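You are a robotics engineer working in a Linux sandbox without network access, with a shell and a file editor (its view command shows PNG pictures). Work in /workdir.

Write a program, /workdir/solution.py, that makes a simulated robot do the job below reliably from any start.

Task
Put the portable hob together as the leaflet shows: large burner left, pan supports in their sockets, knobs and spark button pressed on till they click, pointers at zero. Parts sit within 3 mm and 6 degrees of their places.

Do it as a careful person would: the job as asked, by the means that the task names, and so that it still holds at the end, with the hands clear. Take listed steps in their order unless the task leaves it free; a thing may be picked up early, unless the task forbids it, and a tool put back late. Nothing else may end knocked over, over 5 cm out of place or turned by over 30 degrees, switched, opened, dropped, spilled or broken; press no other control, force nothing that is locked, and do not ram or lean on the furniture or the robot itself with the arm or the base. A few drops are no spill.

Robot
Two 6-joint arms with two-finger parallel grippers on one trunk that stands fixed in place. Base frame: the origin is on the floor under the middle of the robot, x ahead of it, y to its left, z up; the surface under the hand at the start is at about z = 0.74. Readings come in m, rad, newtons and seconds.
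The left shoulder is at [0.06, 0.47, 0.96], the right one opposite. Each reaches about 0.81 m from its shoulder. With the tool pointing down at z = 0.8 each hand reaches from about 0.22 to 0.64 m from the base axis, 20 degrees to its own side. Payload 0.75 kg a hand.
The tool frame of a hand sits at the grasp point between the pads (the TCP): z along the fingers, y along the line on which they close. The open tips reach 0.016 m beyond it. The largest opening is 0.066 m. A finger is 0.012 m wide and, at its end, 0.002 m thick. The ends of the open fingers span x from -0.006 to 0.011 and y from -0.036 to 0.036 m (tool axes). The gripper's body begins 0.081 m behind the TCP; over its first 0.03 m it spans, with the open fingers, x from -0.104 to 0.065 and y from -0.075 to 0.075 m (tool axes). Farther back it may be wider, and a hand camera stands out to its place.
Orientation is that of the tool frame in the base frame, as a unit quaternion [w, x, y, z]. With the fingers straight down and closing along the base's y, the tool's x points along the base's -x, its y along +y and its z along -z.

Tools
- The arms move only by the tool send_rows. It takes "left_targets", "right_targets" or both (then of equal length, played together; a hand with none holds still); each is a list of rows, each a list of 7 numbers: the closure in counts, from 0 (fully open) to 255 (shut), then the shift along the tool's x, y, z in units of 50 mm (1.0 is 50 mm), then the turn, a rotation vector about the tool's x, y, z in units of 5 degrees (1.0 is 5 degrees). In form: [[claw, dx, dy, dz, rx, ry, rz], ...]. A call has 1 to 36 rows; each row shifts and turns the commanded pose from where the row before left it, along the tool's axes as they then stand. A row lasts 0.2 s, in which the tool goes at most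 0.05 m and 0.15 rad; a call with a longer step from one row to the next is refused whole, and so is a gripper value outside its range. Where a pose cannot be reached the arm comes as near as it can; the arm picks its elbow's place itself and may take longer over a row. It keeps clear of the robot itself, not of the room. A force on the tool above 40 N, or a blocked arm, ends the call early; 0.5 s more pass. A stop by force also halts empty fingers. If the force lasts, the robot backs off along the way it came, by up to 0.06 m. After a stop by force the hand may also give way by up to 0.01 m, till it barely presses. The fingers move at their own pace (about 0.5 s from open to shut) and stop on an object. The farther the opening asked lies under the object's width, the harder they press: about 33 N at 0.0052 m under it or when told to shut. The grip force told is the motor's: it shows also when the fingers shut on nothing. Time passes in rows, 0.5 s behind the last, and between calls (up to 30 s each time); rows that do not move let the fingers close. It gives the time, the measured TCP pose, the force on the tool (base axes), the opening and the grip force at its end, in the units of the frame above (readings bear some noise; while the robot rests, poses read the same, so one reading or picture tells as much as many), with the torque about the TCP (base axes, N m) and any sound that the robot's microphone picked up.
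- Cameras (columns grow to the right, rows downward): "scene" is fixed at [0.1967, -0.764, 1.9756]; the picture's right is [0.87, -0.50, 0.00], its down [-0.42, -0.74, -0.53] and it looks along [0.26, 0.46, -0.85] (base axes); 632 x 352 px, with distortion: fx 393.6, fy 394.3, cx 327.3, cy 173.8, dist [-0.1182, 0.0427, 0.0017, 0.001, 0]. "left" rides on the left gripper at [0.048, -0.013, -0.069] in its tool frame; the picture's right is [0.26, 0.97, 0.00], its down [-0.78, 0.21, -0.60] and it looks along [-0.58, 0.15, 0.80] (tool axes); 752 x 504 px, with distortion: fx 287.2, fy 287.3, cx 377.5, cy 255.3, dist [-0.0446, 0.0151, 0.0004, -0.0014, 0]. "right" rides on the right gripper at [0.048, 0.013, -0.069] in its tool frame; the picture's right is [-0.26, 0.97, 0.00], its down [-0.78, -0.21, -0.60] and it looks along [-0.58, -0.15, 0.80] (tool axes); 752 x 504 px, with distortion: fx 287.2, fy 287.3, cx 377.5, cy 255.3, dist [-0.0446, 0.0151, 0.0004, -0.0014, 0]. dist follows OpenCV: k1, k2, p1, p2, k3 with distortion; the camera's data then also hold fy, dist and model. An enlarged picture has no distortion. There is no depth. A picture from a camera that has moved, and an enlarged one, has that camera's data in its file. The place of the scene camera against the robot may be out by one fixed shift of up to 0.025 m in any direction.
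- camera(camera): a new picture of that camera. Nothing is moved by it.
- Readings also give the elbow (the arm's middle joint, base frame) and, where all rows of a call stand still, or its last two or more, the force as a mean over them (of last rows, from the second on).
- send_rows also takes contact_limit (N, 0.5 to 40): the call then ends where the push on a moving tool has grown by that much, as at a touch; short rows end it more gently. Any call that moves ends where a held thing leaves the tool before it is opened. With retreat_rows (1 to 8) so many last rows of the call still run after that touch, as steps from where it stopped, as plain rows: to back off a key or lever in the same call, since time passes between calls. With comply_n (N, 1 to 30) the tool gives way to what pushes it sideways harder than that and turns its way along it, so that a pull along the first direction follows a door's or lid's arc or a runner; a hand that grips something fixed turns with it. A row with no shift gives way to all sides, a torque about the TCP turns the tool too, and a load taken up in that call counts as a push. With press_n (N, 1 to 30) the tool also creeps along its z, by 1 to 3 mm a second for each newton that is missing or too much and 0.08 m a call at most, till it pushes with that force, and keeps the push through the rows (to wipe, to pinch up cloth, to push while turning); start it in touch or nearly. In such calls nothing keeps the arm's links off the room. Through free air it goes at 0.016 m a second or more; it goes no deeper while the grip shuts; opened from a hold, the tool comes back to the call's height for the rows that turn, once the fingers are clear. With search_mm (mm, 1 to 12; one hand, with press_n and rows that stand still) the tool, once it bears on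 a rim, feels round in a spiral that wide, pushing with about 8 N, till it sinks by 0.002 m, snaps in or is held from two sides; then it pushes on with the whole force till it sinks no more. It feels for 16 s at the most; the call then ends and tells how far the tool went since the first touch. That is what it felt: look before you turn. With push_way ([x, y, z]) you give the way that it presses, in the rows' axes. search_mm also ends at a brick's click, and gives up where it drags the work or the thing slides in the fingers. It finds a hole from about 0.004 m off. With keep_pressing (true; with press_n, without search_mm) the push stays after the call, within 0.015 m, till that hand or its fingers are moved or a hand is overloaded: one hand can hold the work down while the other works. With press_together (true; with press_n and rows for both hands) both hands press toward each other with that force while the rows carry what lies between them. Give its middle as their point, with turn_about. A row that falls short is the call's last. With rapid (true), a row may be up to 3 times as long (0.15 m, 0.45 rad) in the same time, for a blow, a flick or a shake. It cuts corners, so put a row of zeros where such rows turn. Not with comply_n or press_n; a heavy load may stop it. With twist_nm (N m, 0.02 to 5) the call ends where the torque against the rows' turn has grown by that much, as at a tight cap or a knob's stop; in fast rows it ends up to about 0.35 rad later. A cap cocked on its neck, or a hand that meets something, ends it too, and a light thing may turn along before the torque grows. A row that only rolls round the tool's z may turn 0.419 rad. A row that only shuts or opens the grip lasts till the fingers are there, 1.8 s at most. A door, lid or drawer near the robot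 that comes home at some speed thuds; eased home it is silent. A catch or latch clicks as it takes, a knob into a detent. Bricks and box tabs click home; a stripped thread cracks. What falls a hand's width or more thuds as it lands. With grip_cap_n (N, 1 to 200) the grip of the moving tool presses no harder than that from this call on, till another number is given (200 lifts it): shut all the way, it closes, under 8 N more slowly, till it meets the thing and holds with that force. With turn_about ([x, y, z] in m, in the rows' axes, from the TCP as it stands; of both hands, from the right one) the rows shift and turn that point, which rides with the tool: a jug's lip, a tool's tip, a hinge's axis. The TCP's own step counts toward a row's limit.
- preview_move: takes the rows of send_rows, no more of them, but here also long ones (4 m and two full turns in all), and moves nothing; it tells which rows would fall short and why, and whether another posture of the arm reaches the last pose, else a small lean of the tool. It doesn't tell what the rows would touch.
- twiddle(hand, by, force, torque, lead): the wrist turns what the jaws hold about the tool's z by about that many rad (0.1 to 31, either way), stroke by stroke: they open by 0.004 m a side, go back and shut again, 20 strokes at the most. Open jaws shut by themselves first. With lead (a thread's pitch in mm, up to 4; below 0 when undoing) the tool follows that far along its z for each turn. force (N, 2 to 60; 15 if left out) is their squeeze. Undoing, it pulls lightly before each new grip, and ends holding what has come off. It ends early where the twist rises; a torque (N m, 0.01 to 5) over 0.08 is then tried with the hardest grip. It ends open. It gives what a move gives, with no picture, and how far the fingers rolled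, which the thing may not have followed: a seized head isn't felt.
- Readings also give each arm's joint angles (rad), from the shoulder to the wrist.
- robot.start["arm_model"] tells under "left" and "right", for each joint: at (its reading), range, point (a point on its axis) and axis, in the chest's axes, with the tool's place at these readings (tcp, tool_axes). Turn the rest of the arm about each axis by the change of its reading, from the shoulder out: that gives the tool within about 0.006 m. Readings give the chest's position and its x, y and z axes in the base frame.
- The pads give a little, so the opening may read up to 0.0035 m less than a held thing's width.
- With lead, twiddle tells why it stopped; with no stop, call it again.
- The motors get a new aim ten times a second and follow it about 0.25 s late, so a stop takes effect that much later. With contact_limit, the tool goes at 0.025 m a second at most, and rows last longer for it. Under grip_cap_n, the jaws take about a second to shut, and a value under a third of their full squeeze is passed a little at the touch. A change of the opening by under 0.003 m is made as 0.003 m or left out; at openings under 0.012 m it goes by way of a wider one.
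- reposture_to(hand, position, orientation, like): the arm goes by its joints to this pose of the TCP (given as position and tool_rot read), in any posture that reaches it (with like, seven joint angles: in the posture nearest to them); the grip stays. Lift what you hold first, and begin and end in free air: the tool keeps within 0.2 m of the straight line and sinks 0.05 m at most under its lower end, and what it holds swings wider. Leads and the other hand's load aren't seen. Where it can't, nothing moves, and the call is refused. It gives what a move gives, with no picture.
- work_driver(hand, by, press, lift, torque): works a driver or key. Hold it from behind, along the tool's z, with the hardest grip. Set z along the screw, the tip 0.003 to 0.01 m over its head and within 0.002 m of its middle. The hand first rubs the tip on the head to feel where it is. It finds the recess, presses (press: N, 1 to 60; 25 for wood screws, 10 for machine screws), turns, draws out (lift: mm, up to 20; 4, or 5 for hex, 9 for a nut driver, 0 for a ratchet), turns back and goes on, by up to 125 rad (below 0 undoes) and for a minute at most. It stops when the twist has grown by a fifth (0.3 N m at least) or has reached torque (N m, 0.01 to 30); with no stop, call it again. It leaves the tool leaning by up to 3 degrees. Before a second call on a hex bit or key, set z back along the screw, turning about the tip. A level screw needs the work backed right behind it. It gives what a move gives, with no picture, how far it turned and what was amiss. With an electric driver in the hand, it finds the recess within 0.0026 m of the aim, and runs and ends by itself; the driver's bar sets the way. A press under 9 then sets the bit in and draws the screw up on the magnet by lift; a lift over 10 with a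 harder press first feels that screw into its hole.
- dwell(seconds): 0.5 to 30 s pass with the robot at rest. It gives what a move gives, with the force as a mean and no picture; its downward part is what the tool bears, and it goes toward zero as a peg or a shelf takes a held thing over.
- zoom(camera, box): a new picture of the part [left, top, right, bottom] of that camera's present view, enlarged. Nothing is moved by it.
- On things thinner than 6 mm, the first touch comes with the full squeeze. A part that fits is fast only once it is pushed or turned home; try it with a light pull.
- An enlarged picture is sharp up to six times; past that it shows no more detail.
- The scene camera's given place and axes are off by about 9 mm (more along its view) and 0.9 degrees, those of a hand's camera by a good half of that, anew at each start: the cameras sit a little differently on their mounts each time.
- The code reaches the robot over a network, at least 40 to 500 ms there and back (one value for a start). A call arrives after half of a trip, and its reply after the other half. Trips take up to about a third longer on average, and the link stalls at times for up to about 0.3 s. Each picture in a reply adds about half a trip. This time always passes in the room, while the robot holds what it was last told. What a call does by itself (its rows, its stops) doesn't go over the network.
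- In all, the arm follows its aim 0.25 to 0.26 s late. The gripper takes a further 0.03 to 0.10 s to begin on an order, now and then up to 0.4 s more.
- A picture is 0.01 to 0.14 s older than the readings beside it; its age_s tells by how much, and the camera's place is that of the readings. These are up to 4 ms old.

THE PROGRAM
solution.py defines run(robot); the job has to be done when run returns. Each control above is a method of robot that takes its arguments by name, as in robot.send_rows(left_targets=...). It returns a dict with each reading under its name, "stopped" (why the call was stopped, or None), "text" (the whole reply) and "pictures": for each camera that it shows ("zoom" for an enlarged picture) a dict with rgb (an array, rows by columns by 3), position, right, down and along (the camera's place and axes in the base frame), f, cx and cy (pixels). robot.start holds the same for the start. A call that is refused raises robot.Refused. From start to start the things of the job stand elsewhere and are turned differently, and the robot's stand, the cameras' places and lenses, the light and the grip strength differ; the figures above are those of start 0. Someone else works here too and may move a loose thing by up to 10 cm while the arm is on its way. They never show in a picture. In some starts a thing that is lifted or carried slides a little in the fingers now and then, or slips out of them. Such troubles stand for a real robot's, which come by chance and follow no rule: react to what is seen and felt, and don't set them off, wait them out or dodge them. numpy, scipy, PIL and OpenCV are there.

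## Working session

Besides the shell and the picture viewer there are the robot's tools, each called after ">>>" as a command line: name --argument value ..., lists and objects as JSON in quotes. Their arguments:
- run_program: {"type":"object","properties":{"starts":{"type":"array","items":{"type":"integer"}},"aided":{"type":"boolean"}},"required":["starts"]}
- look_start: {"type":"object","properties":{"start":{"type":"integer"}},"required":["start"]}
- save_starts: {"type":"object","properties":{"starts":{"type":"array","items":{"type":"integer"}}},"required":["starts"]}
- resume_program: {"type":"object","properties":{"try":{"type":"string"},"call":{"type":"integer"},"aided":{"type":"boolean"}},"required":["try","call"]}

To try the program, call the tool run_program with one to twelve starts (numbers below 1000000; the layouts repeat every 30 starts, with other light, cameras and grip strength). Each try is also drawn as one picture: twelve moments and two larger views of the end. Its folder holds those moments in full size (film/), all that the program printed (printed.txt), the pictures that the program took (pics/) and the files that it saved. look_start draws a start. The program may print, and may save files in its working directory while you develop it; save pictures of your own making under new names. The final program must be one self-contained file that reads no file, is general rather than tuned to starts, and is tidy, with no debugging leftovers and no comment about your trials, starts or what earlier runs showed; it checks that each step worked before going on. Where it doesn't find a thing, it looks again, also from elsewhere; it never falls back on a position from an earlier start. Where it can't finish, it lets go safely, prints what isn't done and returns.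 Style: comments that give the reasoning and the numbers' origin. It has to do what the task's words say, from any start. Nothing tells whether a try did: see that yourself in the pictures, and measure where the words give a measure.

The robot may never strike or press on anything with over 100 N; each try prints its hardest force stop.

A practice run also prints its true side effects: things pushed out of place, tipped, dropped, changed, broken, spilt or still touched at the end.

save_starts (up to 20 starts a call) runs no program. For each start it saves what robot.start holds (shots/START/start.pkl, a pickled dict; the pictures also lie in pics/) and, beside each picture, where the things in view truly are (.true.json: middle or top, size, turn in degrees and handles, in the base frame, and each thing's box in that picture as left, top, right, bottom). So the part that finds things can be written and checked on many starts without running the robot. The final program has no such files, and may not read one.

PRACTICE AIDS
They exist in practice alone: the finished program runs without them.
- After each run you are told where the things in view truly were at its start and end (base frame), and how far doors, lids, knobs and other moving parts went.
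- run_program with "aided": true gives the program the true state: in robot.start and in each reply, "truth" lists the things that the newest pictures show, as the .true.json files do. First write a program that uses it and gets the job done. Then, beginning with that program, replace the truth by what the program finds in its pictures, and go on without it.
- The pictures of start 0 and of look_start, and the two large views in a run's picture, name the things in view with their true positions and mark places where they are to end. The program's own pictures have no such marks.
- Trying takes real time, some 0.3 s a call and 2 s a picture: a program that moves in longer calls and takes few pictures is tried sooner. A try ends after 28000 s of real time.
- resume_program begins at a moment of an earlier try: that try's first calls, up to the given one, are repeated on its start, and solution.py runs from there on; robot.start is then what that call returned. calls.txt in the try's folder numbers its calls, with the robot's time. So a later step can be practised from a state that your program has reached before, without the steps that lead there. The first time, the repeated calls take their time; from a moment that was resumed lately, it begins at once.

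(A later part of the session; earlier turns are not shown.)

>>> run_program --starts '[100,101,102,103,104,105,106,107,108,109,110,111]'

```text
start 100: the program ran to its end; ended at 905 s after 424 calls; force stops 0; side effects: none; picture: runs/026_start100/film.png
truly, at the start (base frame, m): portable hob middle [0.547, -0.105, 0.776], turned -90.0 degrees; drip liner middle [0.449, 0.292, 0.755], turned -90.0 degrees; large burner head middle [0.565, 0.167, 0.765], turned -90.0 degrees; large flame ring middle [0.564, -0.354, 0.756], turned -90.0 degrees; large burner cap middle [0.476, -0.354, 0.754], turned -90.0 degrees; pan support middle [0.439, -0.478, 0.779], turned -90.0 degrees; drip liner middle [0.609, 0.292, 0.755], turned -90.0 degrees; small burner head middle [0.65, 0.167, 0.765], turned -90.0 degrees; small flame ring middle [0.399, -0.354, 0.756], turned -90.0 degrees; small burner cap middle [0.646, -0.355, 0.754], turned -90.0 degrees; pan support middle [0.609, -0.479, 0.779], turned -90.0 degrees; hob knob middle [0.49, 0.162, 0.761], turned -65.0 degrees; hob knob middle [0.395, 0.162, 0.761], turned -130.0 degrees; spark button middle [0.442, 0.202, 0.757], turned -180.0 degrees; pan support board middle [0.524, -0.436, 0.744], turned -90.0 degrees; drip liner board middle [0.53, 0.247, 0.752], turned -90.0 degrees
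truly, at the end (base frame, m): portable hob middle [0.547, -0.105, 0.776], turned -90.0 degrees; drip liner middle [0.573, -0.195, 0.804], turned -174.0 degrees; large burner head middle [0.573, -0.016, 0.814], turned -44.0 degrees; large flame ring middle [0.573, -0.017, 0.833], turned -114.0 degrees; large burner cap middle [0.572, -0.017, 0.842], turned -149.0 degrees; pan support middle [0.572, -0.196, 0.828], turned 180.0 degrees; drip liner middle [0.573, -0.015, 0.804], turned -127.0 degrees; small burner head middle [0.572, -0.196, 0.814], turned -105.0 degrees; small flame ring middle [0.572, -0.196, 0.833], turned -4.0 degrees; small burner cap middle [0.572, -0.196, 0.842], turned -64.0 degrees; pan support middle [0.574, -0.015, 0.828], turned -90.0 degrees; hob knob middle [0.453, -0.195, 0.812], turned -89.0 degrees; hob knob middle [0.453, -0.015, 0.812], turned -90.0 degrees; spark button middle [0.453, -0.105, 0.808], turned 97.0 degrees; pan support board middle [0.524, -0.436, 0.744], turned -90.0 degrees; drip liner board middle [0.53, 0.247, 0.752], turned -90.0 degrees
left drip liner: the fingers did not close on it
The hob is put together.

start 101: the program ran to its end; ended at 804 s after 402 calls; force stops 0; side effects: none; picture: runs/026_start101/film.png
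truly, at the start (base frame, m): portable hob middle [0.554, -0.102, 0.776], turned -90.0 degrees; drip liner middle [0.475, 0.327, 0.755], turned -98.0 degrees; large burner head middle [0.571, 0.186, 0.765], turned -98.0 degrees; large flame ring middle [0.57, -0.351, 0.756], turned -91.0 degrees; large burner cap middle [0.482, -0.349, 0.754], turned -91.0 degrees; pan support middle [0.442, -0.472, 0.779], turned -91.0 degrees; drip liner middle [0.634, 0.303, 0.755], turned -98.0 degrees; small burner head middle [0.655, 0.173, 0.765], turned -98.0 degrees; small flame ring middle [0.405, -0.347, 0.756], turned -91.0 degrees; small burner cap middle [0.652, -0.353, 0.754], turned -91.0 degrees; pan support middle [0.612, -0.476, 0.779], turned -91.0 degrees; hob knob middle [0.496, 0.192, 0.761], turned -73.0 degrees; hob knob middle [0.402, 0.206, 0.761], turned -138.0 degrees; spark button middle [0.455, 0.239, 0.757], turned 172.0 degrees; drip liner board middle [0.548, 0.27, 0.752], turned -98.0 degrees
truly, at the end (base frame, m): portable hob middle [0.554, -0.102, 0.776], turned -90.0 degrees; drip liner middle [0.58, -0.192, 0.804], turned -52.0 degrees; large burner head middle [0.58, -0.013, 0.814], turned -54.0 degrees; large flame ring middle [0.58, -0.012, 0.833], turned -111.0 degrees; pan support middle [0.58, -0.192, 0.828], turned -180.0 degrees; drip liner middle [0.58, -0.012, 0.804], turned -104.0 degrees; small burner head middle [0.58, -0.192, 0.814], turned -149.0 degrees; small flame ring middle [0.58, -0.193, 0.833], turned -6.0 degrees; small burner cap middle [0.58, -0.193, 0.842], turned -77.0 degrees; pan support middle [0.58, -0.012, 0.828], turned -90.0 degrees; hob knob middle [0.46, -0.012, 0.812], turned -90.0 degrees; hob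 knob middle [0.461, -0.192, 0.812], turned -89.0 degrees; spark button middle [0.46, -0.102, 0.808], turned 61.0 degrees; pan support board middle [0.528, -0.432, 0.744], turned -91.0 degrees; drip liner board middle [0.548, 0.27, 0.752], turned -98.0 degrees
The hob is put together.

start 102: the program ran to its end; ended at 853 s after 392 calls; force stops 0; side effects: none; picture: runs/026_start102/film.png
truly, at the start (base frame, m): portable hob middle [0.547, -0.105, 0.776], turned -90.0 degrees; drip liner middle [0.484, 0.303, 0.755], turned -92.0 degrees; large burner head middle [0.594, 0.174, 0.765], turned -92.0 degrees; large flame ring middle [0.567, -0.358, 0.756], turned -90.0 degrees; large burner cap middle [0.479, -0.358, 0.754], turned -90.0 degrees; pan support middle [0.442, -0.482, 0.779], turned -90.0 degrees; drip liner middle [0.644, 0.297, 0.755], turned -92.0 degrees; small burner head middle [0.679, 0.17, 0.765], turned -92.0 degrees; small flame ring middle [0.402, -0.358, 0.756], turned -90.0 degrees; small burner cap middle [0.649, -0.358, 0.754], turned -90.0 degrees; pan support middle [0.612, -0.482, 0.779], turned -90.0 degrees; hob knob middle [0.519, 0.172, 0.761], turned -67.0 degrees; hob knob middle [0.424, 0.175, 0.761], turned -132.0 degrees; spark button middle [0.473, 0.214, 0.757], turned 178.0 degrees; drip liner board middle [0.563, 0.255, 0.752], turned -92.0 degrees
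truly, at the end (base frame, m): portable hob middle [0.547, -0.105, 0.776], turned -90.0 degrees; drip liner middle [0.574, -0.196, 0.804], turned -49.0 degrees; large burner head middle [0.572, -0.015, 0.814], turned -60.0 degrees; large burner cap middle [0.572, -0.014, 0.842], turned -145.0 degrees; pan support middle [0.573, -0.016, 0.828], turned 180.0 degrees; drip liner middle [0.573, -0.015, 0.804], turned -91.0 degrees; small burner head middle [0.572, -0.195, 0.814], turned -95.0 degrees; small flame ring middle [0.573, -0.195, 0.833], turned 174.0 degrees; small burner cap middle [0.573, -0.195, 0.842], turned -71.0 degrees; pan support middle [0.572, -0.195, 0.828], turned -90.0 degrees; hob knob middle [0.453, -0.015, 0.812], turned -89.0 degrees; hob knob middle [0.453, -0.195, 0.812], turned -90.0 degrees; spark button middle [0.453, -0.105, 0.808], turned -135.0 degrees; pan support board middle [0.527, -0.44, 0.744], turned -90.0 degrees; drip liner board middle [0.562, 0.255, 0.752], turned -92.0 degrees
The hob is put together.

start 103: the program ran to its end; ended at 886 s after 415 calls; force stops 0; side effects: none; picture: runs/026_start103/film.png
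truly, at the start (base frame, m): portable hob middle [0.501, -0.152, 0.776], turned -92.0 degrees; drip liner middle [0.434, 0.258, 0.755], turned -93.0 degrees; large burner head middle [0.542, 0.128, 0.765], turned -93.0 degrees; large flame ring middle [0.517, -0.408, 0.756], turned -90.0 degrees; large burner cap middle [0.429, -0.408, 0.754], turned -90.0 degrees; pan support middle [0.392, -0.532, 0.779], turned -90.0 degrees; drip liner middle [0.593, 0.25, 0.755], turned -93.0 degrees; small burner head middle [0.627, 0.124, 0.765], turned -93.0 degrees; small flame ring middle [0.352, -0.408, 0.756], turned -90.0 degrees; small burner cap middle [0.599, -0.408, 0.754], turned -90.0 degrees; pan support middle [0.562, -0.532, 0.779], turned -90.0 degrees; hob knob middle [0.467, 0.127, 0.761], turned -68.0 degrees; hob knob middle [0.372, 0.131, 0.761], turned -133.0 degrees; spark button middle [0.422, 0.169, 0.757], turned 177.0 degrees; pan support board middle [0.477, -0.49, 0.744], turned -90.0 degrees; drip liner board middle [0.511, 0.209, 0.752], turned -93.0 degrees
truly, at the end (base frame, m): portable hob middle [0.501, -0.152, 0.776], turned -92.0 degrees; drip liner middle [0.523, -0.242, 0.804], turned -65.0 degrees; large burner head middle [0.53, -0.063, 0.814], turned -60.0 degrees; large flame ring middle [0.53, -0.063, 0.833], turned -85.0 degrees; large burner cap middle [0.53, -0.063, 0.842], turned -116.0 degrees; pan support middle [0.523, -0.243, 0.828], turned -2.0 degrees; drip liner middle [0.53, -0.063, 0.804], turned -136.0 degrees; small burner head middle [0.523, -0.243, 0.814], turned -100.0 degrees; small flame ring middle [0.522, -0.243, 0.833], turned -132.0 degrees; small burner cap middle [0.523, -0.243, 0.842], turned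 -41.0 degrees; pan support middle [0.53, -0.063, 0.828], turned -92.0 degrees; hob knob middle [0.404, -0.238, 0.812], turned -91.0 degrees; hob knob middle [0.41, -0.058, 0.812], turned -92.0 degrees; spark button middle [0.407, -0.148, 0.808], turned 92.0 degrees; pan support board middle [0.477, -0.49, 0.744], turned -90.0 degrees; drip liner board middle [0.511, 0.209, 0.752], turned -93.0 degrees
right drip liner: it is not where it was expected
The hob is put together.

start 104: the program ran to its end; ended at 843 s after 409 calls; force stops 0; side effects: none; picture: runs/026_start104/film.png
truly, at the start (base frame, m): portable hob middle [0.547, -0.105, 0.776], turned -90.0 degrees; drip liner middle [0.465, 0.276, 0.755], turned -84.0 degrees; large burner head middle [0.592, 0.164, 0.765], turned -84.0 degrees; large flame ring middle [0.577, -0.358, 0.756], turned -88.0 degrees; large burner cap middle [0.489, -0.361, 0.754], turned -88.0 degrees; pan support middle [0.456, -0.486, 0.779], turned -88.0 degrees; drip liner middle [0.624, 0.293, 0.755], turned -84.0 degrees; small burner head middle [0.677, 0.172, 0.765], turned -84.0 degrees; small flame ring middle [0.412, -0.363, 0.756], turned -88.0 degrees; small burner cap middle [0.659, -0.355, 0.754], turned -88.0 degrees; pan support middle [0.626, -0.48, 0.779], turned -88.0 degrees; hob knob middle [0.518, 0.151, 0.761], turned -59.0 degrees; hob knob middle [0.424, 0.141, 0.761], turned -124.0 degrees; spark button middle [0.467, 0.186, 0.757], turned -174.0 degrees
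truly, at the end (base frame, m): portable hob middle [0.547, -0.105, 0.776], turned -90.0 degrees; drip liner middle [0.573, -0.195, 0.804], turned -179.0 degrees; large burner head middle [0.573, -0.016, 0.814], turned -55.0 degrees; large flame ring middle [0.574, -0.016, 0.833], turned -113.0 degrees; large burner cap middle [0.574, -0.016, 0.842], turned -148.0 degrees; pan support middle [0.573, -0.195, 0.828], turned 0.0 degrees; drip liner middle [0.573, -0.016, 0.804], turned -124.0 degrees; small burner head middle [0.572, -0.195, 0.814], turned -134.0 degrees; small flame ring middle [0.572, -0.195, 0.833], turned -39.0 degrees; small burner cap middle [0.573, -0.195, 0.842], turned -59.0 degrees; pan support middle [0.573, -0.016, 0.828], turned -90.0 degrees; hob knob middle [0.453, -0.015, 0.812], turned -91.0 degrees; hob knob middle [0.453, -0.195, 0.812], turned -90.0 degrees; spark button middle [0.453, -0.105, 0.808], turned 101.0 degrees; pan support board middle [0.54, -0.441, 0.744], turned -88.0 degrees; drip liner board middle [0.549, 0.24, 0.752], turned -84.0 degrees
small flame ring: it is not where it was expected
The hob is put together.

start 105: the program ran to its end; ended at 864 s after 401 calls; force stops 0; side effects: none; picture: runs/026_start105/film.png
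truly, at the start (base frame, m): portable hob middle [0.53, -0.099, 0.776], turned -91.0 degrees; drip liner middle [0.493, 0.323, 0.755], turned -96.0 degrees; large burner head middle [0.594, 0.186, 0.765], turned -96.0 degrees; large flame ring middle [0.564, -0.359, 0.756], turned -91.0 degrees; large burner cap middle [0.476, -0.357, 0.754], turned -91.0 degrees; pan support middle [0.437, -0.48, 0.779], turned -91.0 degrees; drip liner middle [0.652, 0.305, 0.755], turned -96.0 degrees; small burner head middle [0.678, 0.177, 0.765], turned -96.0 degrees; small flame ring middle [0.399, -0.355, 0.756], turned -91.0 degrees; small burner cap middle [0.646, -0.36, 0.754], turned -91.0 degrees; pan support middle [0.607, -0.483, 0.779], turned -91.0 degrees; hob knob middle [0.518, 0.189, 0.761], turned -71.0 degrees; hob knob middle [0.424, 0.2, 0.761], turned -136.0 degrees; spark button middle [0.476, 0.234, 0.757], turned 174.0 degrees; drip liner board middle [0.568, 0.27, 0.752], turned -96.0 degrees
truly, at the end (base frame, m): portable hob middle [0.53, -0.099, 0.776], turned -91.0 degrees; drip liner middle [0.554, -0.19, 0.804], turned -67.0 degrees; large burner head middle [0.558, -0.01, 0.814], turned -132.0 degrees; large flame ring middle [0.558, -0.009, 0.833], turned -117.0 degrees; large burner cap middle [0.558, -0.009, 0.842], turned -137.0 degrees; pan support middle [0.555, -0.19, 0.828], turned -1.0 degrees; drip liner middle [0.558, -0.009, 0.804], turned -108.0 degrees; small burner head middle [0.555, -0.19, 0.814], turned -108.0 degrees; small flame ring middle [0.554, -0.191, 0.833], turned -177.0 degrees; small burner cap middle [0.555, -0.191, 0.842], turned -57.0 degrees; pan support middle [0.558, -0.01, 0.828], turned -91.0 degrees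; hob knob middle [0.439, -0.007, 0.812], turned -91.0 degrees; hob knob middle [0.434, -0.187, 0.812], turned -90.0 degrees; spark button middle [0.436, -0.097, 0.808], turned -139.0 degrees; pan support board middle [0.522, -0.44, 0.744], turned -91.0 degrees; drip liner board middle [0.568, 0.269, 0.752], turned -96.0 degrees
The hob is put together.

start 106: the program ran to its end; ended at 757 s after 388 calls; force stops 0; side effects: none; picture: runs/026_start106/film.png
truly, at the start (base frame, m): portable hob middle [0.544, -0.103, 0.776], turned -90.0 degrees; drip liner middle [0.464, 0.3, 0.755], turned -92.0 degrees; large burner head middle [0.574, 0.171, 0.765], turned -92.0 degrees; large flame ring middle [0.567, -0.358, 0.756], turned -90.0 degrees; large burner cap middle [0.479, -0.358, 0.754], turned -90.0 degrees; pan support middle [0.442, -0.482, 0.779], turned -90.0 degrees; drip liner middle [0.624, 0.294, 0.755], turned -92.0 degrees; small burner head middle [0.659, 0.168, 0.765], turned -92.0 degrees; small flame ring middle [0.402, -0.358, 0.756], turned -90.0 degrees; small burner cap middle [0.649, -0.358, 0.754], turned -90.0 degrees; pan support middle [0.612, -0.482, 0.779], turned -90.0 degrees; hob knob middle [0.499, 0.168, 0.761], turned -67.0 degrees; hob knob middle [0.404, 0.171, 0.761], turned -132.0 degrees; spark button middle [0.453, 0.21, 0.757], turned 178.0 degrees; pan support board middle [0.527, -0.44, 0.744], turned -90.0 degrees; drip liner board middle [0.542, 0.252, 0.752], turned -92.0 degrees
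truly, at the end (base frame, m): portable hob middle [0.544, -0.103, 0.776], turned -90.0 degrees; drip liner middle [0.569, -0.193, 0.804], turned -57.0 degrees; large burner head middle [0.57, -0.013, 0.814], turned -58.0 degrees; large burner cap middle [0.57, -0.013, 0.842], turned -136.0 degrees; pan support middle [0.569, -0.194, 0.828], turned 0.0 degrees; drip liner middle [0.571, -0.012, 0.804], turned -92.0 degrees; small burner head middle [0.569, -0.193, 0.814], turned -102.0 degrees; small flame ring middle [0.569, -0.193, 0.833], turned -170.0 degrees; small burner cap middle [0.57, -0.194, 0.842], turned -60.0 degrees; pan support middle [0.57, -0.013, 0.828], turned -90.0 degrees; hob knob middle [0.449, -0.193, 0.812], turned -89.0 degrees; hob knob middle [0.45, -0.013, 0.812], turned -90.0 degrees; spark button middle [0.45, -0.103, 0.808], turned -135.0 degrees; pan support board middle [0.527, -0.44, 0.744], turned -90.0 degrees; drip liner board middle [0.542, 0.252, 0.752], turned -92.0 degrees
The hob is put together.

start 107: the program ran to its end; ended at 789 s after 398 calls; force stops 0; side effects: none; picture: runs/026_start107/film.png
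truly, at the start (base frame, m): portable hob middle [0.54, -0.106, 0.776], turned -91.0 degrees; drip liner middle [0.467, 0.316, 0.755], turned -94.0 degrees; large burner head middle [0.573, 0.183, 0.765], turned -94.0 degrees; large flame ring middle [0.581, -0.361, 0.756], turned -90.0 degrees; large burner cap middle [0.493, -0.361, 0.754], turned -90.0 degrees; pan support middle [0.456, -0.485, 0.779], turned -90.0 degrees; drip liner middle [0.627, 0.304, 0.755], turned -94.0 degrees; small burner head middle [0.657, 0.177, 0.765], turned -94.0 degrees; small flame ring middle [0.416, -0.361, 0.756], turned -90.0 degrees; small burner cap middle [0.663, -0.361, 0.754], turned -90.0 degrees; pan support middle [0.626, -0.485, 0.779], turned -90.0 degrees; hob knob middle [0.497, 0.184, 0.761], turned -69.0 degrees; hob knob middle [0.403, 0.191, 0.761], turned -134.0 degrees; spark button middle [0.453, 0.227, 0.757], turned 176.0 degrees; pan support board middle [0.541, -0.443, 0.744], turned -90.0 degrees
truly, at the end (base frame, m): portable hob middle [0.54, -0.106, 0.776], turned -91.0 degrees; drip liner middle [0.566, -0.196, 0.804], turned -39.0 degrees; large burner head middle [0.567, -0.017, 0.814], turned -60.0 degrees; large flame ring middle [0.567, -0.017, 0.833], turned -117.0 degrees; large burner cap middle [0.567, -0.017, 0.842], turned -146.0 degrees; pan support middle [0.565, -0.197, 0.828], turned -1.0 degrees; drip liner middle [0.568, -0.016, 0.804], turned -95.0 degrees; small burner head middle [0.565, -0.196, 0.814], turned -154.0 degrees; small flame ring middle [0.565, -0.197, 0.833], turned -11.0 degrees; small burner cap middle [0.566, -0.196, 0.842], turned -61.0 degrees; pan support middle [0.568, -0.016, 0.828], turned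 -91.0 degrees; hob knob middle [0.445, -0.195, 0.812], turned -91.0 degrees; hob knob middle [0.447, -0.015, 0.812], turned -90.0 degrees; spark button middle [0.446, -0.105, 0.808], turned -135.0 degrees; pan support board middle [0.541, -0.443, 0.744], turned -90.0 degrees; drip liner board middle [0.544, 0.265, 0.752], turned -94.0 degrees
The hob is put together.

start 108: the program ran to its end; ended at 846 s after 384 calls; force stops 0; side effects: none; picture: runs/026_start108/film.png
truly, at the start (base frame, m): portable hob middle [0.567, -0.108, 0.776], turned -89.0 degrees; drip liner middle [0.476, 0.326, 0.755], turned -96.0 degrees; large burner head middle [0.577, 0.189, 0.765], turned -96.0 degrees; large flame ring middle [0.567, -0.358, 0.756], turned -90.0 degrees; large burner cap middle [0.479, -0.358, 0.754], turned -90.0 degrees; pan support middle [0.442, -0.482, 0.779], turned -90.0 degrees; drip liner middle [0.635, 0.308, 0.755], turned -96.0 degrees; small burner head middle [0.661, 0.18, 0.765], turned -96.0 degrees; small flame ring middle [0.402, -0.358, 0.756], turned -90.0 degrees; small burner cap middle [0.649, -0.358, 0.754], turned -90.0 degrees; pan support middle [0.612, -0.482, 0.779], turned -90.0 degrees; hob knob middle [0.502, 0.193, 0.761], turned -71.0 degrees; hob knob middle [0.407, 0.203, 0.761], turned -136.0 degrees; spark button middle [0.459, 0.238, 0.757], turned 174.0 degrees; drip liner board middle [0.551, 0.273, 0.752], turned -96.0 degrees; pan support board middle [0.527, -0.44, 0.744], turned -90.0 degrees
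truly, at the end (base frame, m): portable hob middle [0.567, -0.108, 0.776], turned -89.0 degrees; drip liner middle [0.595, -0.197, 0.804], turned -44.0 degrees; large burner head middle [0.591, -0.017, 0.814], turned -60.0 degrees; large burner cap middle [0.592, -0.017, 0.842], turned 152.0 degrees; pan support middle [0.595, -0.197, 0.828], turned -179.0 degrees; drip liner middle [0.592, -0.018, 0.804], turned -97.0 degrees; small burner head middle [0.595, -0.197, 0.814], turned -144.0 degrees; small flame ring middle [0.595, -0.197, 0.833], turned -8.0 degrees; small burner cap middle [0.595, -0.197, 0.842], turned -63.0 degrees; pan support middle [0.591, -0.017, 0.828], turned -89.0 degrees; hob knob middle [0.475, -0.199, 0.812], turned -89.0 degrees; hob knob middle [0.471, -0.019, 0.812], turned -89.0 degrees; spark button middle [0.473, -0.109, 0.808], turned -133.0 degrees; pan support board middle [0.527, -0.44, 0.744], turned -90.0 degrees; drip liner board middle [0.551, 0.273, 0.752], turned -96.0 degrees
The hob is put together.

start 109: the program ran to its end; ended at 872 s after 403 calls; force stops 0; side effects: none; picture: runs/026_start109/film.png
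truly, at the start (base frame, m): portable hob middle [0.542, -0.11, 0.776], turned -91.0 degrees; drip liner middle [0.45, 0.269, 0.755], turned -86.0 degrees; large burner head middle [0.574, 0.153, 0.765], turned -86.0 degrees; large flame ring middle [0.567, -0.358, 0.756], turned -90.0 degrees; large burner cap middle [0.479, -0.358, 0.754], turned -90.0 degrees; pan support middle [0.442, -0.482, 0.779], turned -90.0 degrees; drip liner middle [0.61, 0.281, 0.755], turned -86.0 degrees; small burner head middle [0.659, 0.16, 0.765], turned -86.0 degrees; small flame ring middle [0.402, -0.358, 0.756], turned -90.0 degrees; small burner cap middle [0.649, -0.358, 0.754], turned -90.0 degrees; pan support middle [0.612, -0.482, 0.779], turned -90.0 degrees; hob knob middle [0.5, 0.143, 0.761], turned -61.0 degrees; hob knob middle [0.405, 0.136, 0.761], turned -126.0 degrees; spark button middle [0.45, 0.179, 0.757], turned -176.0 degrees; pan support board middle [0.527, -0.44, 0.744], turned -90.0 degrees; drip liner board middle [0.533, 0.231, 0.752], turned -86.0 degrees
truly, at the end (base frame, m): portable hob middle [0.542, -0.11, 0.776], turned -91.0 degrees; drip liner middle [0.566, -0.2, 0.804], turned -38.0 degrees; large burner head middle [0.57, -0.021, 0.814], turned -56.0 degrees; large flame ring middle [0.571, -0.021, 0.833], turned -109.0 degrees; large burner cap middle [0.57, -0.021, 0.842], turned -145.0 degrees; pan support middle [0.565, -0.201, 0.828], turned -1.0 degrees; drip liner middle [0.57, -0.021, 0.804], turned -86.0 degrees; small burner head middle [0.566, -0.201, 0.814], turned -135.0 degrees; small flame ring middle [0.566, -0.201, 0.833], turned 5.0 degrees; small burner cap middle [0.566, -0.201, 0.842], turned -75.0 degrees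; pan support middle [0.571, -0.021, 0.828], turned -91.0 degrees; hob knob middle [0.451, -0.018, 0.812], turned -92.0 degrees; hob knob middle [0.446, -0.198, 0.812], turned -91.0 degrees; spark button middle [0.448, -0.108, 0.808], turned 90.0 degrees; pan support board middle [0.527, -0.44, 0.744], turned -90.0 degrees; drip liner board middle [0.533, 0.231, 0.752], turned -86.0 degrees
right drip liner: it is not where it was expected
The hob is put together.

start 110: the program ran to its end; ended at 929 s after 407 calls; force stops 0; side effects: none; picture: runs/026_start110/film.png
truly, at the start (base frame, m): portable hob middle [0.566, -0.11, 0.776], turned -90.0 degrees; drip liner middle [0.446, 0.28, 0.755], turned -95.0 degrees; large burner head middle [0.55, 0.146, 0.765], turned -95.0 degrees; large flame ring middle [0.567, -0.358, 0.756], turned -90.0 degrees; large burner cap middle [0.479, -0.358, 0.754], turned -90.0 degrees; pan support middle [0.442, -0.482, 0.779], turned -90.0 degrees; drip liner middle [0.605, 0.267, 0.755], turned -95.0 degrees; small burner head middle [0.635, 0.139, 0.765], turned -95.0 degrees; small flame ring middle [0.402, -0.358, 0.756], turned -90.0 degrees; small burner cap middle [0.649, -0.358, 0.754], turned -90.0 degrees; pan support middle [0.612, -0.482, 0.779], turned -90.0 degrees; hob knob middle [0.475, 0.147, 0.761], turned -70.0 degrees; hob knob middle [0.38, 0.155, 0.761], turned -135.0 degrees; spark button middle [0.431, 0.191, 0.757], turned 175.0 degrees; drip liner board middle [0.522, 0.228, 0.752], turned -95.0 degrees; pan support board middle [0.527, -0.44, 0.744], turned -90.0 degrees
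truly, at the end (base frame, m): portable hob middle [0.566, -0.11, 0.776], turned -90.0 degrees; drip liner middle [0.592, -0.2, 0.804], turned -35.0 degrees; large burner head middle [0.592, -0.02, 0.814], turned -59.0 degrees; large flame ring middle [0.592, -0.019, 0.833], turned -114.0 degrees; large burner cap middle [0.592, -0.019, 0.842], turned 161.0 degrees; pan support middle [0.592, -0.2, 0.828], turned 180.0 degrees; drip liner middle [0.592, -0.02, 0.804], turned -83.0 degrees; small burner head middle [0.591, -0.2, 0.814], turned -94.0 degrees; small flame ring middle [0.591, -0.2, 0.833], turned 171.0 degrees; small burner cap middle [0.591, -0.2, 0.842], turned -64.0 degrees; pan support middle [0.592, -0.02, 0.828], turned -90.0 degrees; hob knob middle [0.472, -0.2, 0.812], turned -90.0 degrees; hob knob middle [0.472, -0.02, 0.812], turned -89.0 degrees; spark button middle [0.472, -0.11, 0.808], turned -128.0 degrees; pan support board middle [0.527, -0.44, 0.744], turned -90.0 degrees; drip liner board middle [0.522, 0.228, 0.752], turned -95.0 degrees
The hob is put together.

start 111: the program ran to its end; ended at 851 s after 434 calls; force stops 0; side effects: none; picture: runs/026_start111/film.png
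truly, at the start (base frame, m): portable hob middle [0.514, -0.104, 0.776], turned -87.0 degrees; drip liner middle [0.464, 0.318, 0.755], turned -101.0 degrees; large burner head middle [0.554, 0.173, 0.765], turned -101.0 degrees; large flame ring middle [0.567, -0.358, 0.756], turned -90.0 degrees; large burner cap middle [0.479, -0.358, 0.754], turned -90.0 degrees; pan support middle [0.442, -0.482, 0.779], turned -90.0 degrees; drip liner middle [0.622, 0.287, 0.755], turned -101.0 degrees; small burner head middle [0.637, 0.157, 0.765], turned -101.0 degrees; small flame ring middle [0.402, -0.358, 0.756], turned -90.0 degrees; small burner cap middle [0.649, -0.358, 0.754], turned -90.0 degrees; pan support middle [0.612, -0.482, 0.779], turned -90.0 degrees; hob knob middle [0.479, 0.182, 0.761], turned -76.0 degrees; hob knob middle [0.386, 0.2, 0.761], turned -141.0 degrees; spark button middle [0.44, 0.231, 0.757], turned 169.0 degrees; drip liner board middle [0.534, 0.258, 0.752], turned -101.0 degrees
truly, at the end (base frame, m): portable hob middle [0.514, -0.104, 0.776], turned -87.0 degrees; drip liner middle [0.536, -0.013, 0.804], turned -163.0 degrees; large burner head middle [0.535, -0.014, 0.814], turned -138.0 degrees; large flame ring middle [0.535, -0.014, 0.833], turned -102.0 degrees; large burner cap middle [0.535, -0.014, 0.842], turned -142.0 degrees; pan support middle [0.545, -0.193, 0.828], turned 3.0 degrees; drip liner middle [0.546, -0.192, 0.804], turned -138.0 degrees; small burner head middle [0.545, -0.192, 0.814], turned -159.0 degrees; small flame ring middle [0.546, -0.193, 0.833], turned -7.0 degrees; small burner cap middle [0.546, -0.193, 0.842], turned -57.0 degrees; pan support middle [0.535, -0.012, 0.828], turned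 -87.0 degrees; hob knob middle [0.426, -0.2, 0.812], turned -86.0 degrees; hob knob middle [0.415, -0.02, 0.812], turned -86.0 degrees; spark button middle [0.42, -0.11, 0.808], turned 71.0 degrees; pan support board middle [0.527, -0.44, 0.744], turned -90.0 degrees; drip liner board middle [0.534, 0.258, 0.752], turned -101.0 degrees
The hob is put together.
```

```bash
cd /workdir; ls runs/026_start101 runs/026_start101/film | head -40; cat judge.py | cut -c1-200 | head -30
```

```text
runs/026_start101:
calls.txt
film
film.png
pics
printed.txt
solution.py

runs/026_start101/film:
00_0s.png
01_28s.png
02_61s.png
03_108s.png
04_161s.png
05_201s.png
06_252s.png
07_321s.png
08_401s.png
09_532s.png
10_660s.png
11_804s.png
"""python judge.py RUN : true end state of aided runs against the task's limits (independent of the program's seats)"""
import sys,re
from ds import *
PLACES={'drip liner':[(0,90,804),(0,-90,804)],'large burner head':[(0,90,814)],'small burner head':[(0,-90,814)],'large flame ring':[(0,90,833)],'small flame ring':[(0,-90,833)],
 'large burner cap':[(0,90,842)],'small burner cap':[(0,-90,842)],'pan support':[(0,90,828),(0,-90,828)],'hob knob':[(-120,90,812),(-120,-90,812)],'spark button':[(-120,0,807.5)]}
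def verdict(things,H,hobyaw):
    out=[]; good=True
    for name,places in PLACES.items():
        for x,y,z in places:
            c=[(norm(apply(inv(H),np.array(t['centre'])*1e3)[:2]-[x,y]),i) for i,t in enumerate(things) if t['name']==name]
            if not c: out.append('!!'+name[:9]); good=False; continue
            d,i=min(c); t=things[i]; dz=t['centre'][2]*1e3-z; yaw=wrap(t['yaw']-hobyaw,90) if 'support' in name else wrap(t['yaw']-hobyaw,360) if 'knob' in name else 0
            ok=np.hypot(d,dz)<3 and abs(yaw)<6 and t.get('tilt',0)<6; good&=ok
            out.append('%s%s %.1f%s%s'%('' if ok else '!!',''.join(w[0] for w in name.split()),d,'/z%+.0f'%dz if abs(dz)>1.1 else '','/y%d'%yaw if abs(yaw)>1 else ''))
    return ('OK   ' if good else 'FAIL ')+' '.join(out)
if __name__=='__main__':
  for d in sorted(glob.glob('/workdir/runs/'+sys.argv[1]+'*'),key=lambda d:int(re.findall(r'start(\d+)',d)[0])):
    L=Log(d); TH=true_hobs(L); H=TH[max(TH)]; things=[]
    for l in L.log[::-1]:
        if l[1]=='zoom':
            for t in l[3].get('truth') or []:
                if t['name'] in PLACES and over_hob(apply(inv(H),np.array(t['centre'])*1e3)) and sum(u['name']==t['name'] for u in things)<len(PLACES[t['name']]) and not any(u['name']==t['name'] and n
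    print(os.path.basename(d),verdict(things,H,yaw_of(H)/DEG-90))
```

View /workdir/runs/026_start101/film.png

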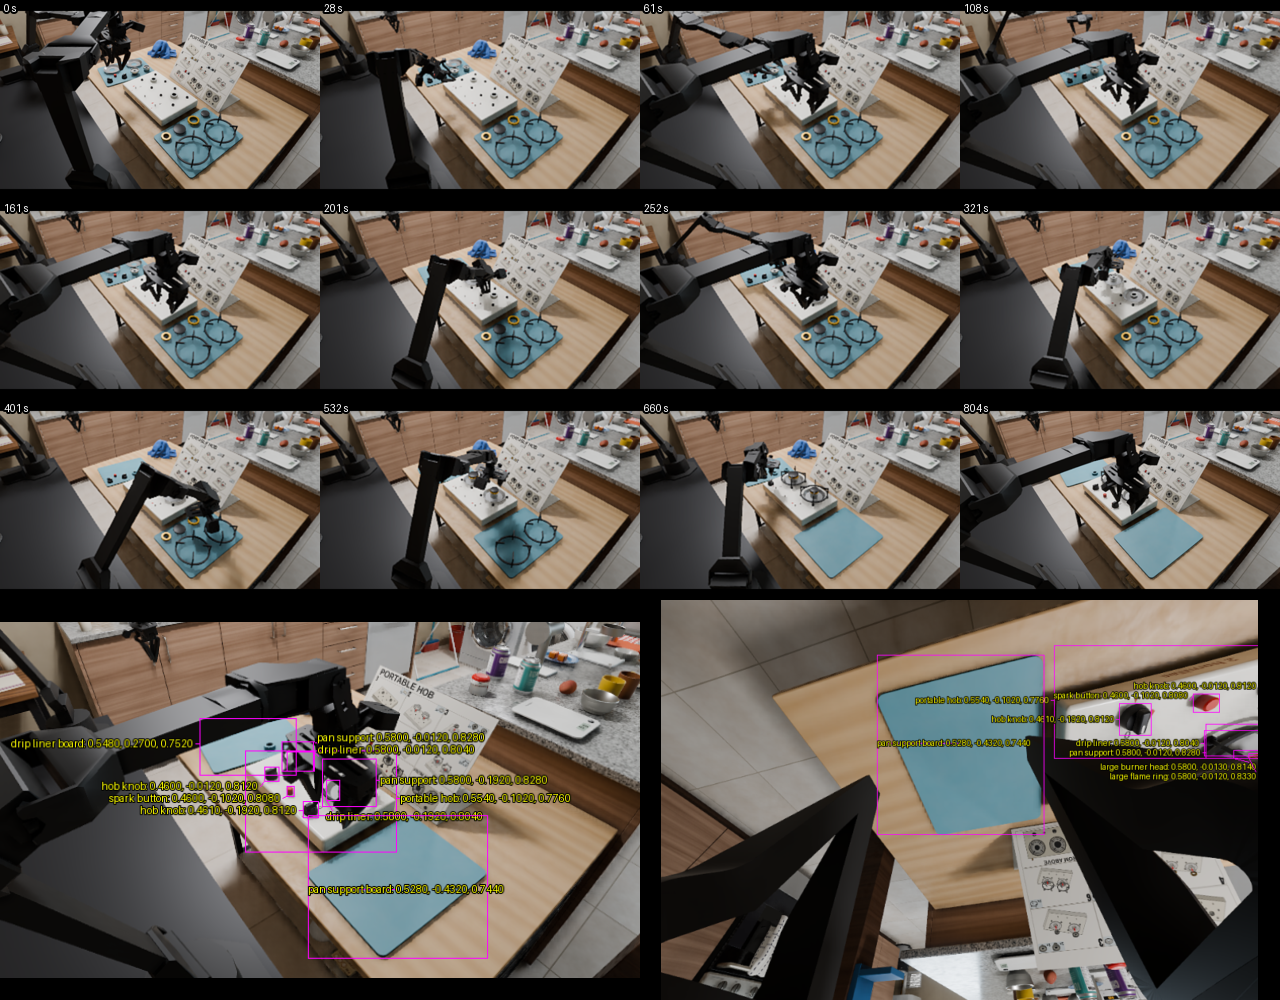

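```bash
cd /workdir && cat > endpics.py <<'EOF'
import sys,glob,cv2,numpy as np
rows=[]
for r in sys.argv[1:]:
    fs=sorted(glob.glob('/workdir/runs/%s/pics/*_zoom.png'%r),key=lambda f:int(f.split('/')[-1].split('_')[0])); ims=[]
    for f in (fs[-7],fs[-6],fs[-5],fs[-3]):
        im=cv2.resize(cv2.imread(f),None,fx=.5,fy=.5,interpolation=cv2.INTER_AREA); im=(255*(im/255.)**.8).astype(np.uint8); cv2.putText(im,r[-3:]+'/'+f.split('/')[-1][:3],(4,16),0,.5,(0,255,255),1,cv2.LINE_AA); ims.append(im)
    rows.append(np.hstack(ims))
cv2.imwrite('/workdir/v/m.png',np.vstack(rows))
EOF
python endpics.py 026_start101 026_start102 026_start106 026_start108; for s in 100 101 102 103 104 105 106 107 108 109 110 111; do echo -n "$s: "; grep -ci "snap" runs/026_start$s/calls.txt; done | tr '\n' ' '; tail -3 runs/026_start100/calls.txt | cut -c1-200; cat runs/026_start100/printed.txt
```

```text
100: 0 101: 0 102: 0 103: 0 104: 0 105: 0 106: 0 107: 0 108: 0 109: 0 110: 0 111: 0 422 900.2 s send_rows
423 900.4 s zoom
424 905.1 s send_rows
left drip liner: the fingers did not close on it
The hob is put together.
```

View /workdir/v/m.png

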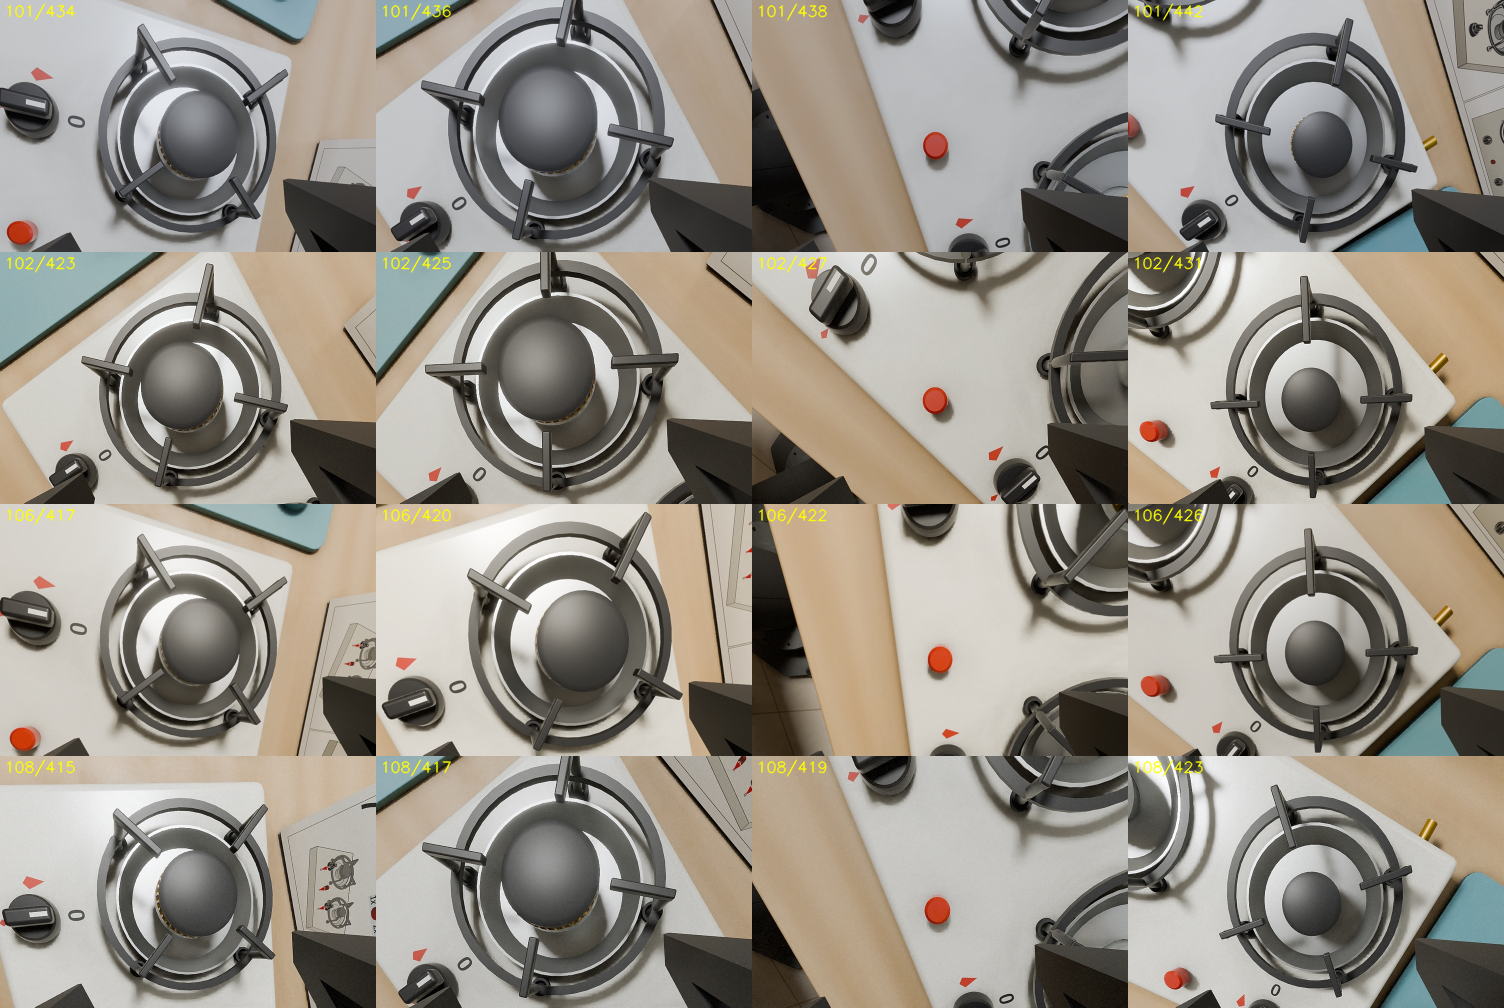

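```bash
cd /workdir && cat > seq.py <<'EOF'
"""python seq.py RUN cols scale a b [step]: the zoom pictures with call numbers a..b"""
import sys,glob,cv2,numpy as np
r,cols,k,a,b=sys.argv[1],int(sys.argv[2]),float(sys.argv[3]),int(sys.argv[4]),int(sys.argv[5])
fs=sorted(glob.glob('/workdir/runs/%s/pics/*_zoom.png'%r),key=lambda f:int(f.split('/')[-1].split('_')[0]))
cs=[l.split() for l in open('/workdir/runs/%s/calls.txt'%r) if 'zoom' in l]; ims=[]
for c,f in zip(cs,fs):
    if a<=int(c[0])<=b:
        im=cv2.resize(cv2.imread(f),(int(752*k),int(504*k)),interpolation=cv2.INTER_AREA); im=(255*(im/255.)**.8).astype(np.uint8); cv2.putText(im,c[0]+' '+c[1]+'s',(4,16),0,.5,(0,255,255),1,cv2.LINE_AA); ims.append(im)
ims+=[ims[0]*0]*(-len(ims)%cols)
cv2.imwrite('/workdir/v/m.png',np.vstack([np.hstack(ims[i:i+cols]) for i in range(0,len(ims),cols)]))
EOF
mv seq.py zseq.py; sed -n '78,112p' runs/026_start100/calls.txt | tr '\n' ';'; python zseq.py 026_start100 4 0.45 82 112
```

```text
78 231.4 s send_rows;79 231.6 s zoom;80 234.6 s send_rows;81 236.1 s send_rows;82 236.2 s zoom;83 238.9 s send_rows;84 239.0 s zoom;85 241.2 s send_rows;86 241.3 s zoom;87 244.5 s send_rows;88 244.6 s zoom;89 247.4 s send_rows;90 247.6 s zoom;91 250.0 s send_rows;92 252.5 s send_rows;93 252.7 s zoom;94 257.7 s send_rows;95 262.0 s send_rows;96 262.2 s zoom;97 264.0 s send_rows;98 264.1 s zoom;99 266.6 s send_rows;100 268.6 s send_rows;101 271.0 s send_rows;102 273.3 s send_rows;103 275.8 s send_rows;104 278.4 s send_rows;105 280.0 s send_rows;106 281.7 s send_rows;107 284.1 s send_rows;108 290.7 s send_rows;109 290.9 s zoom;110 294.4 s send_rows;111 294.5 s zoom;112 299.4 s send_rows;
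```

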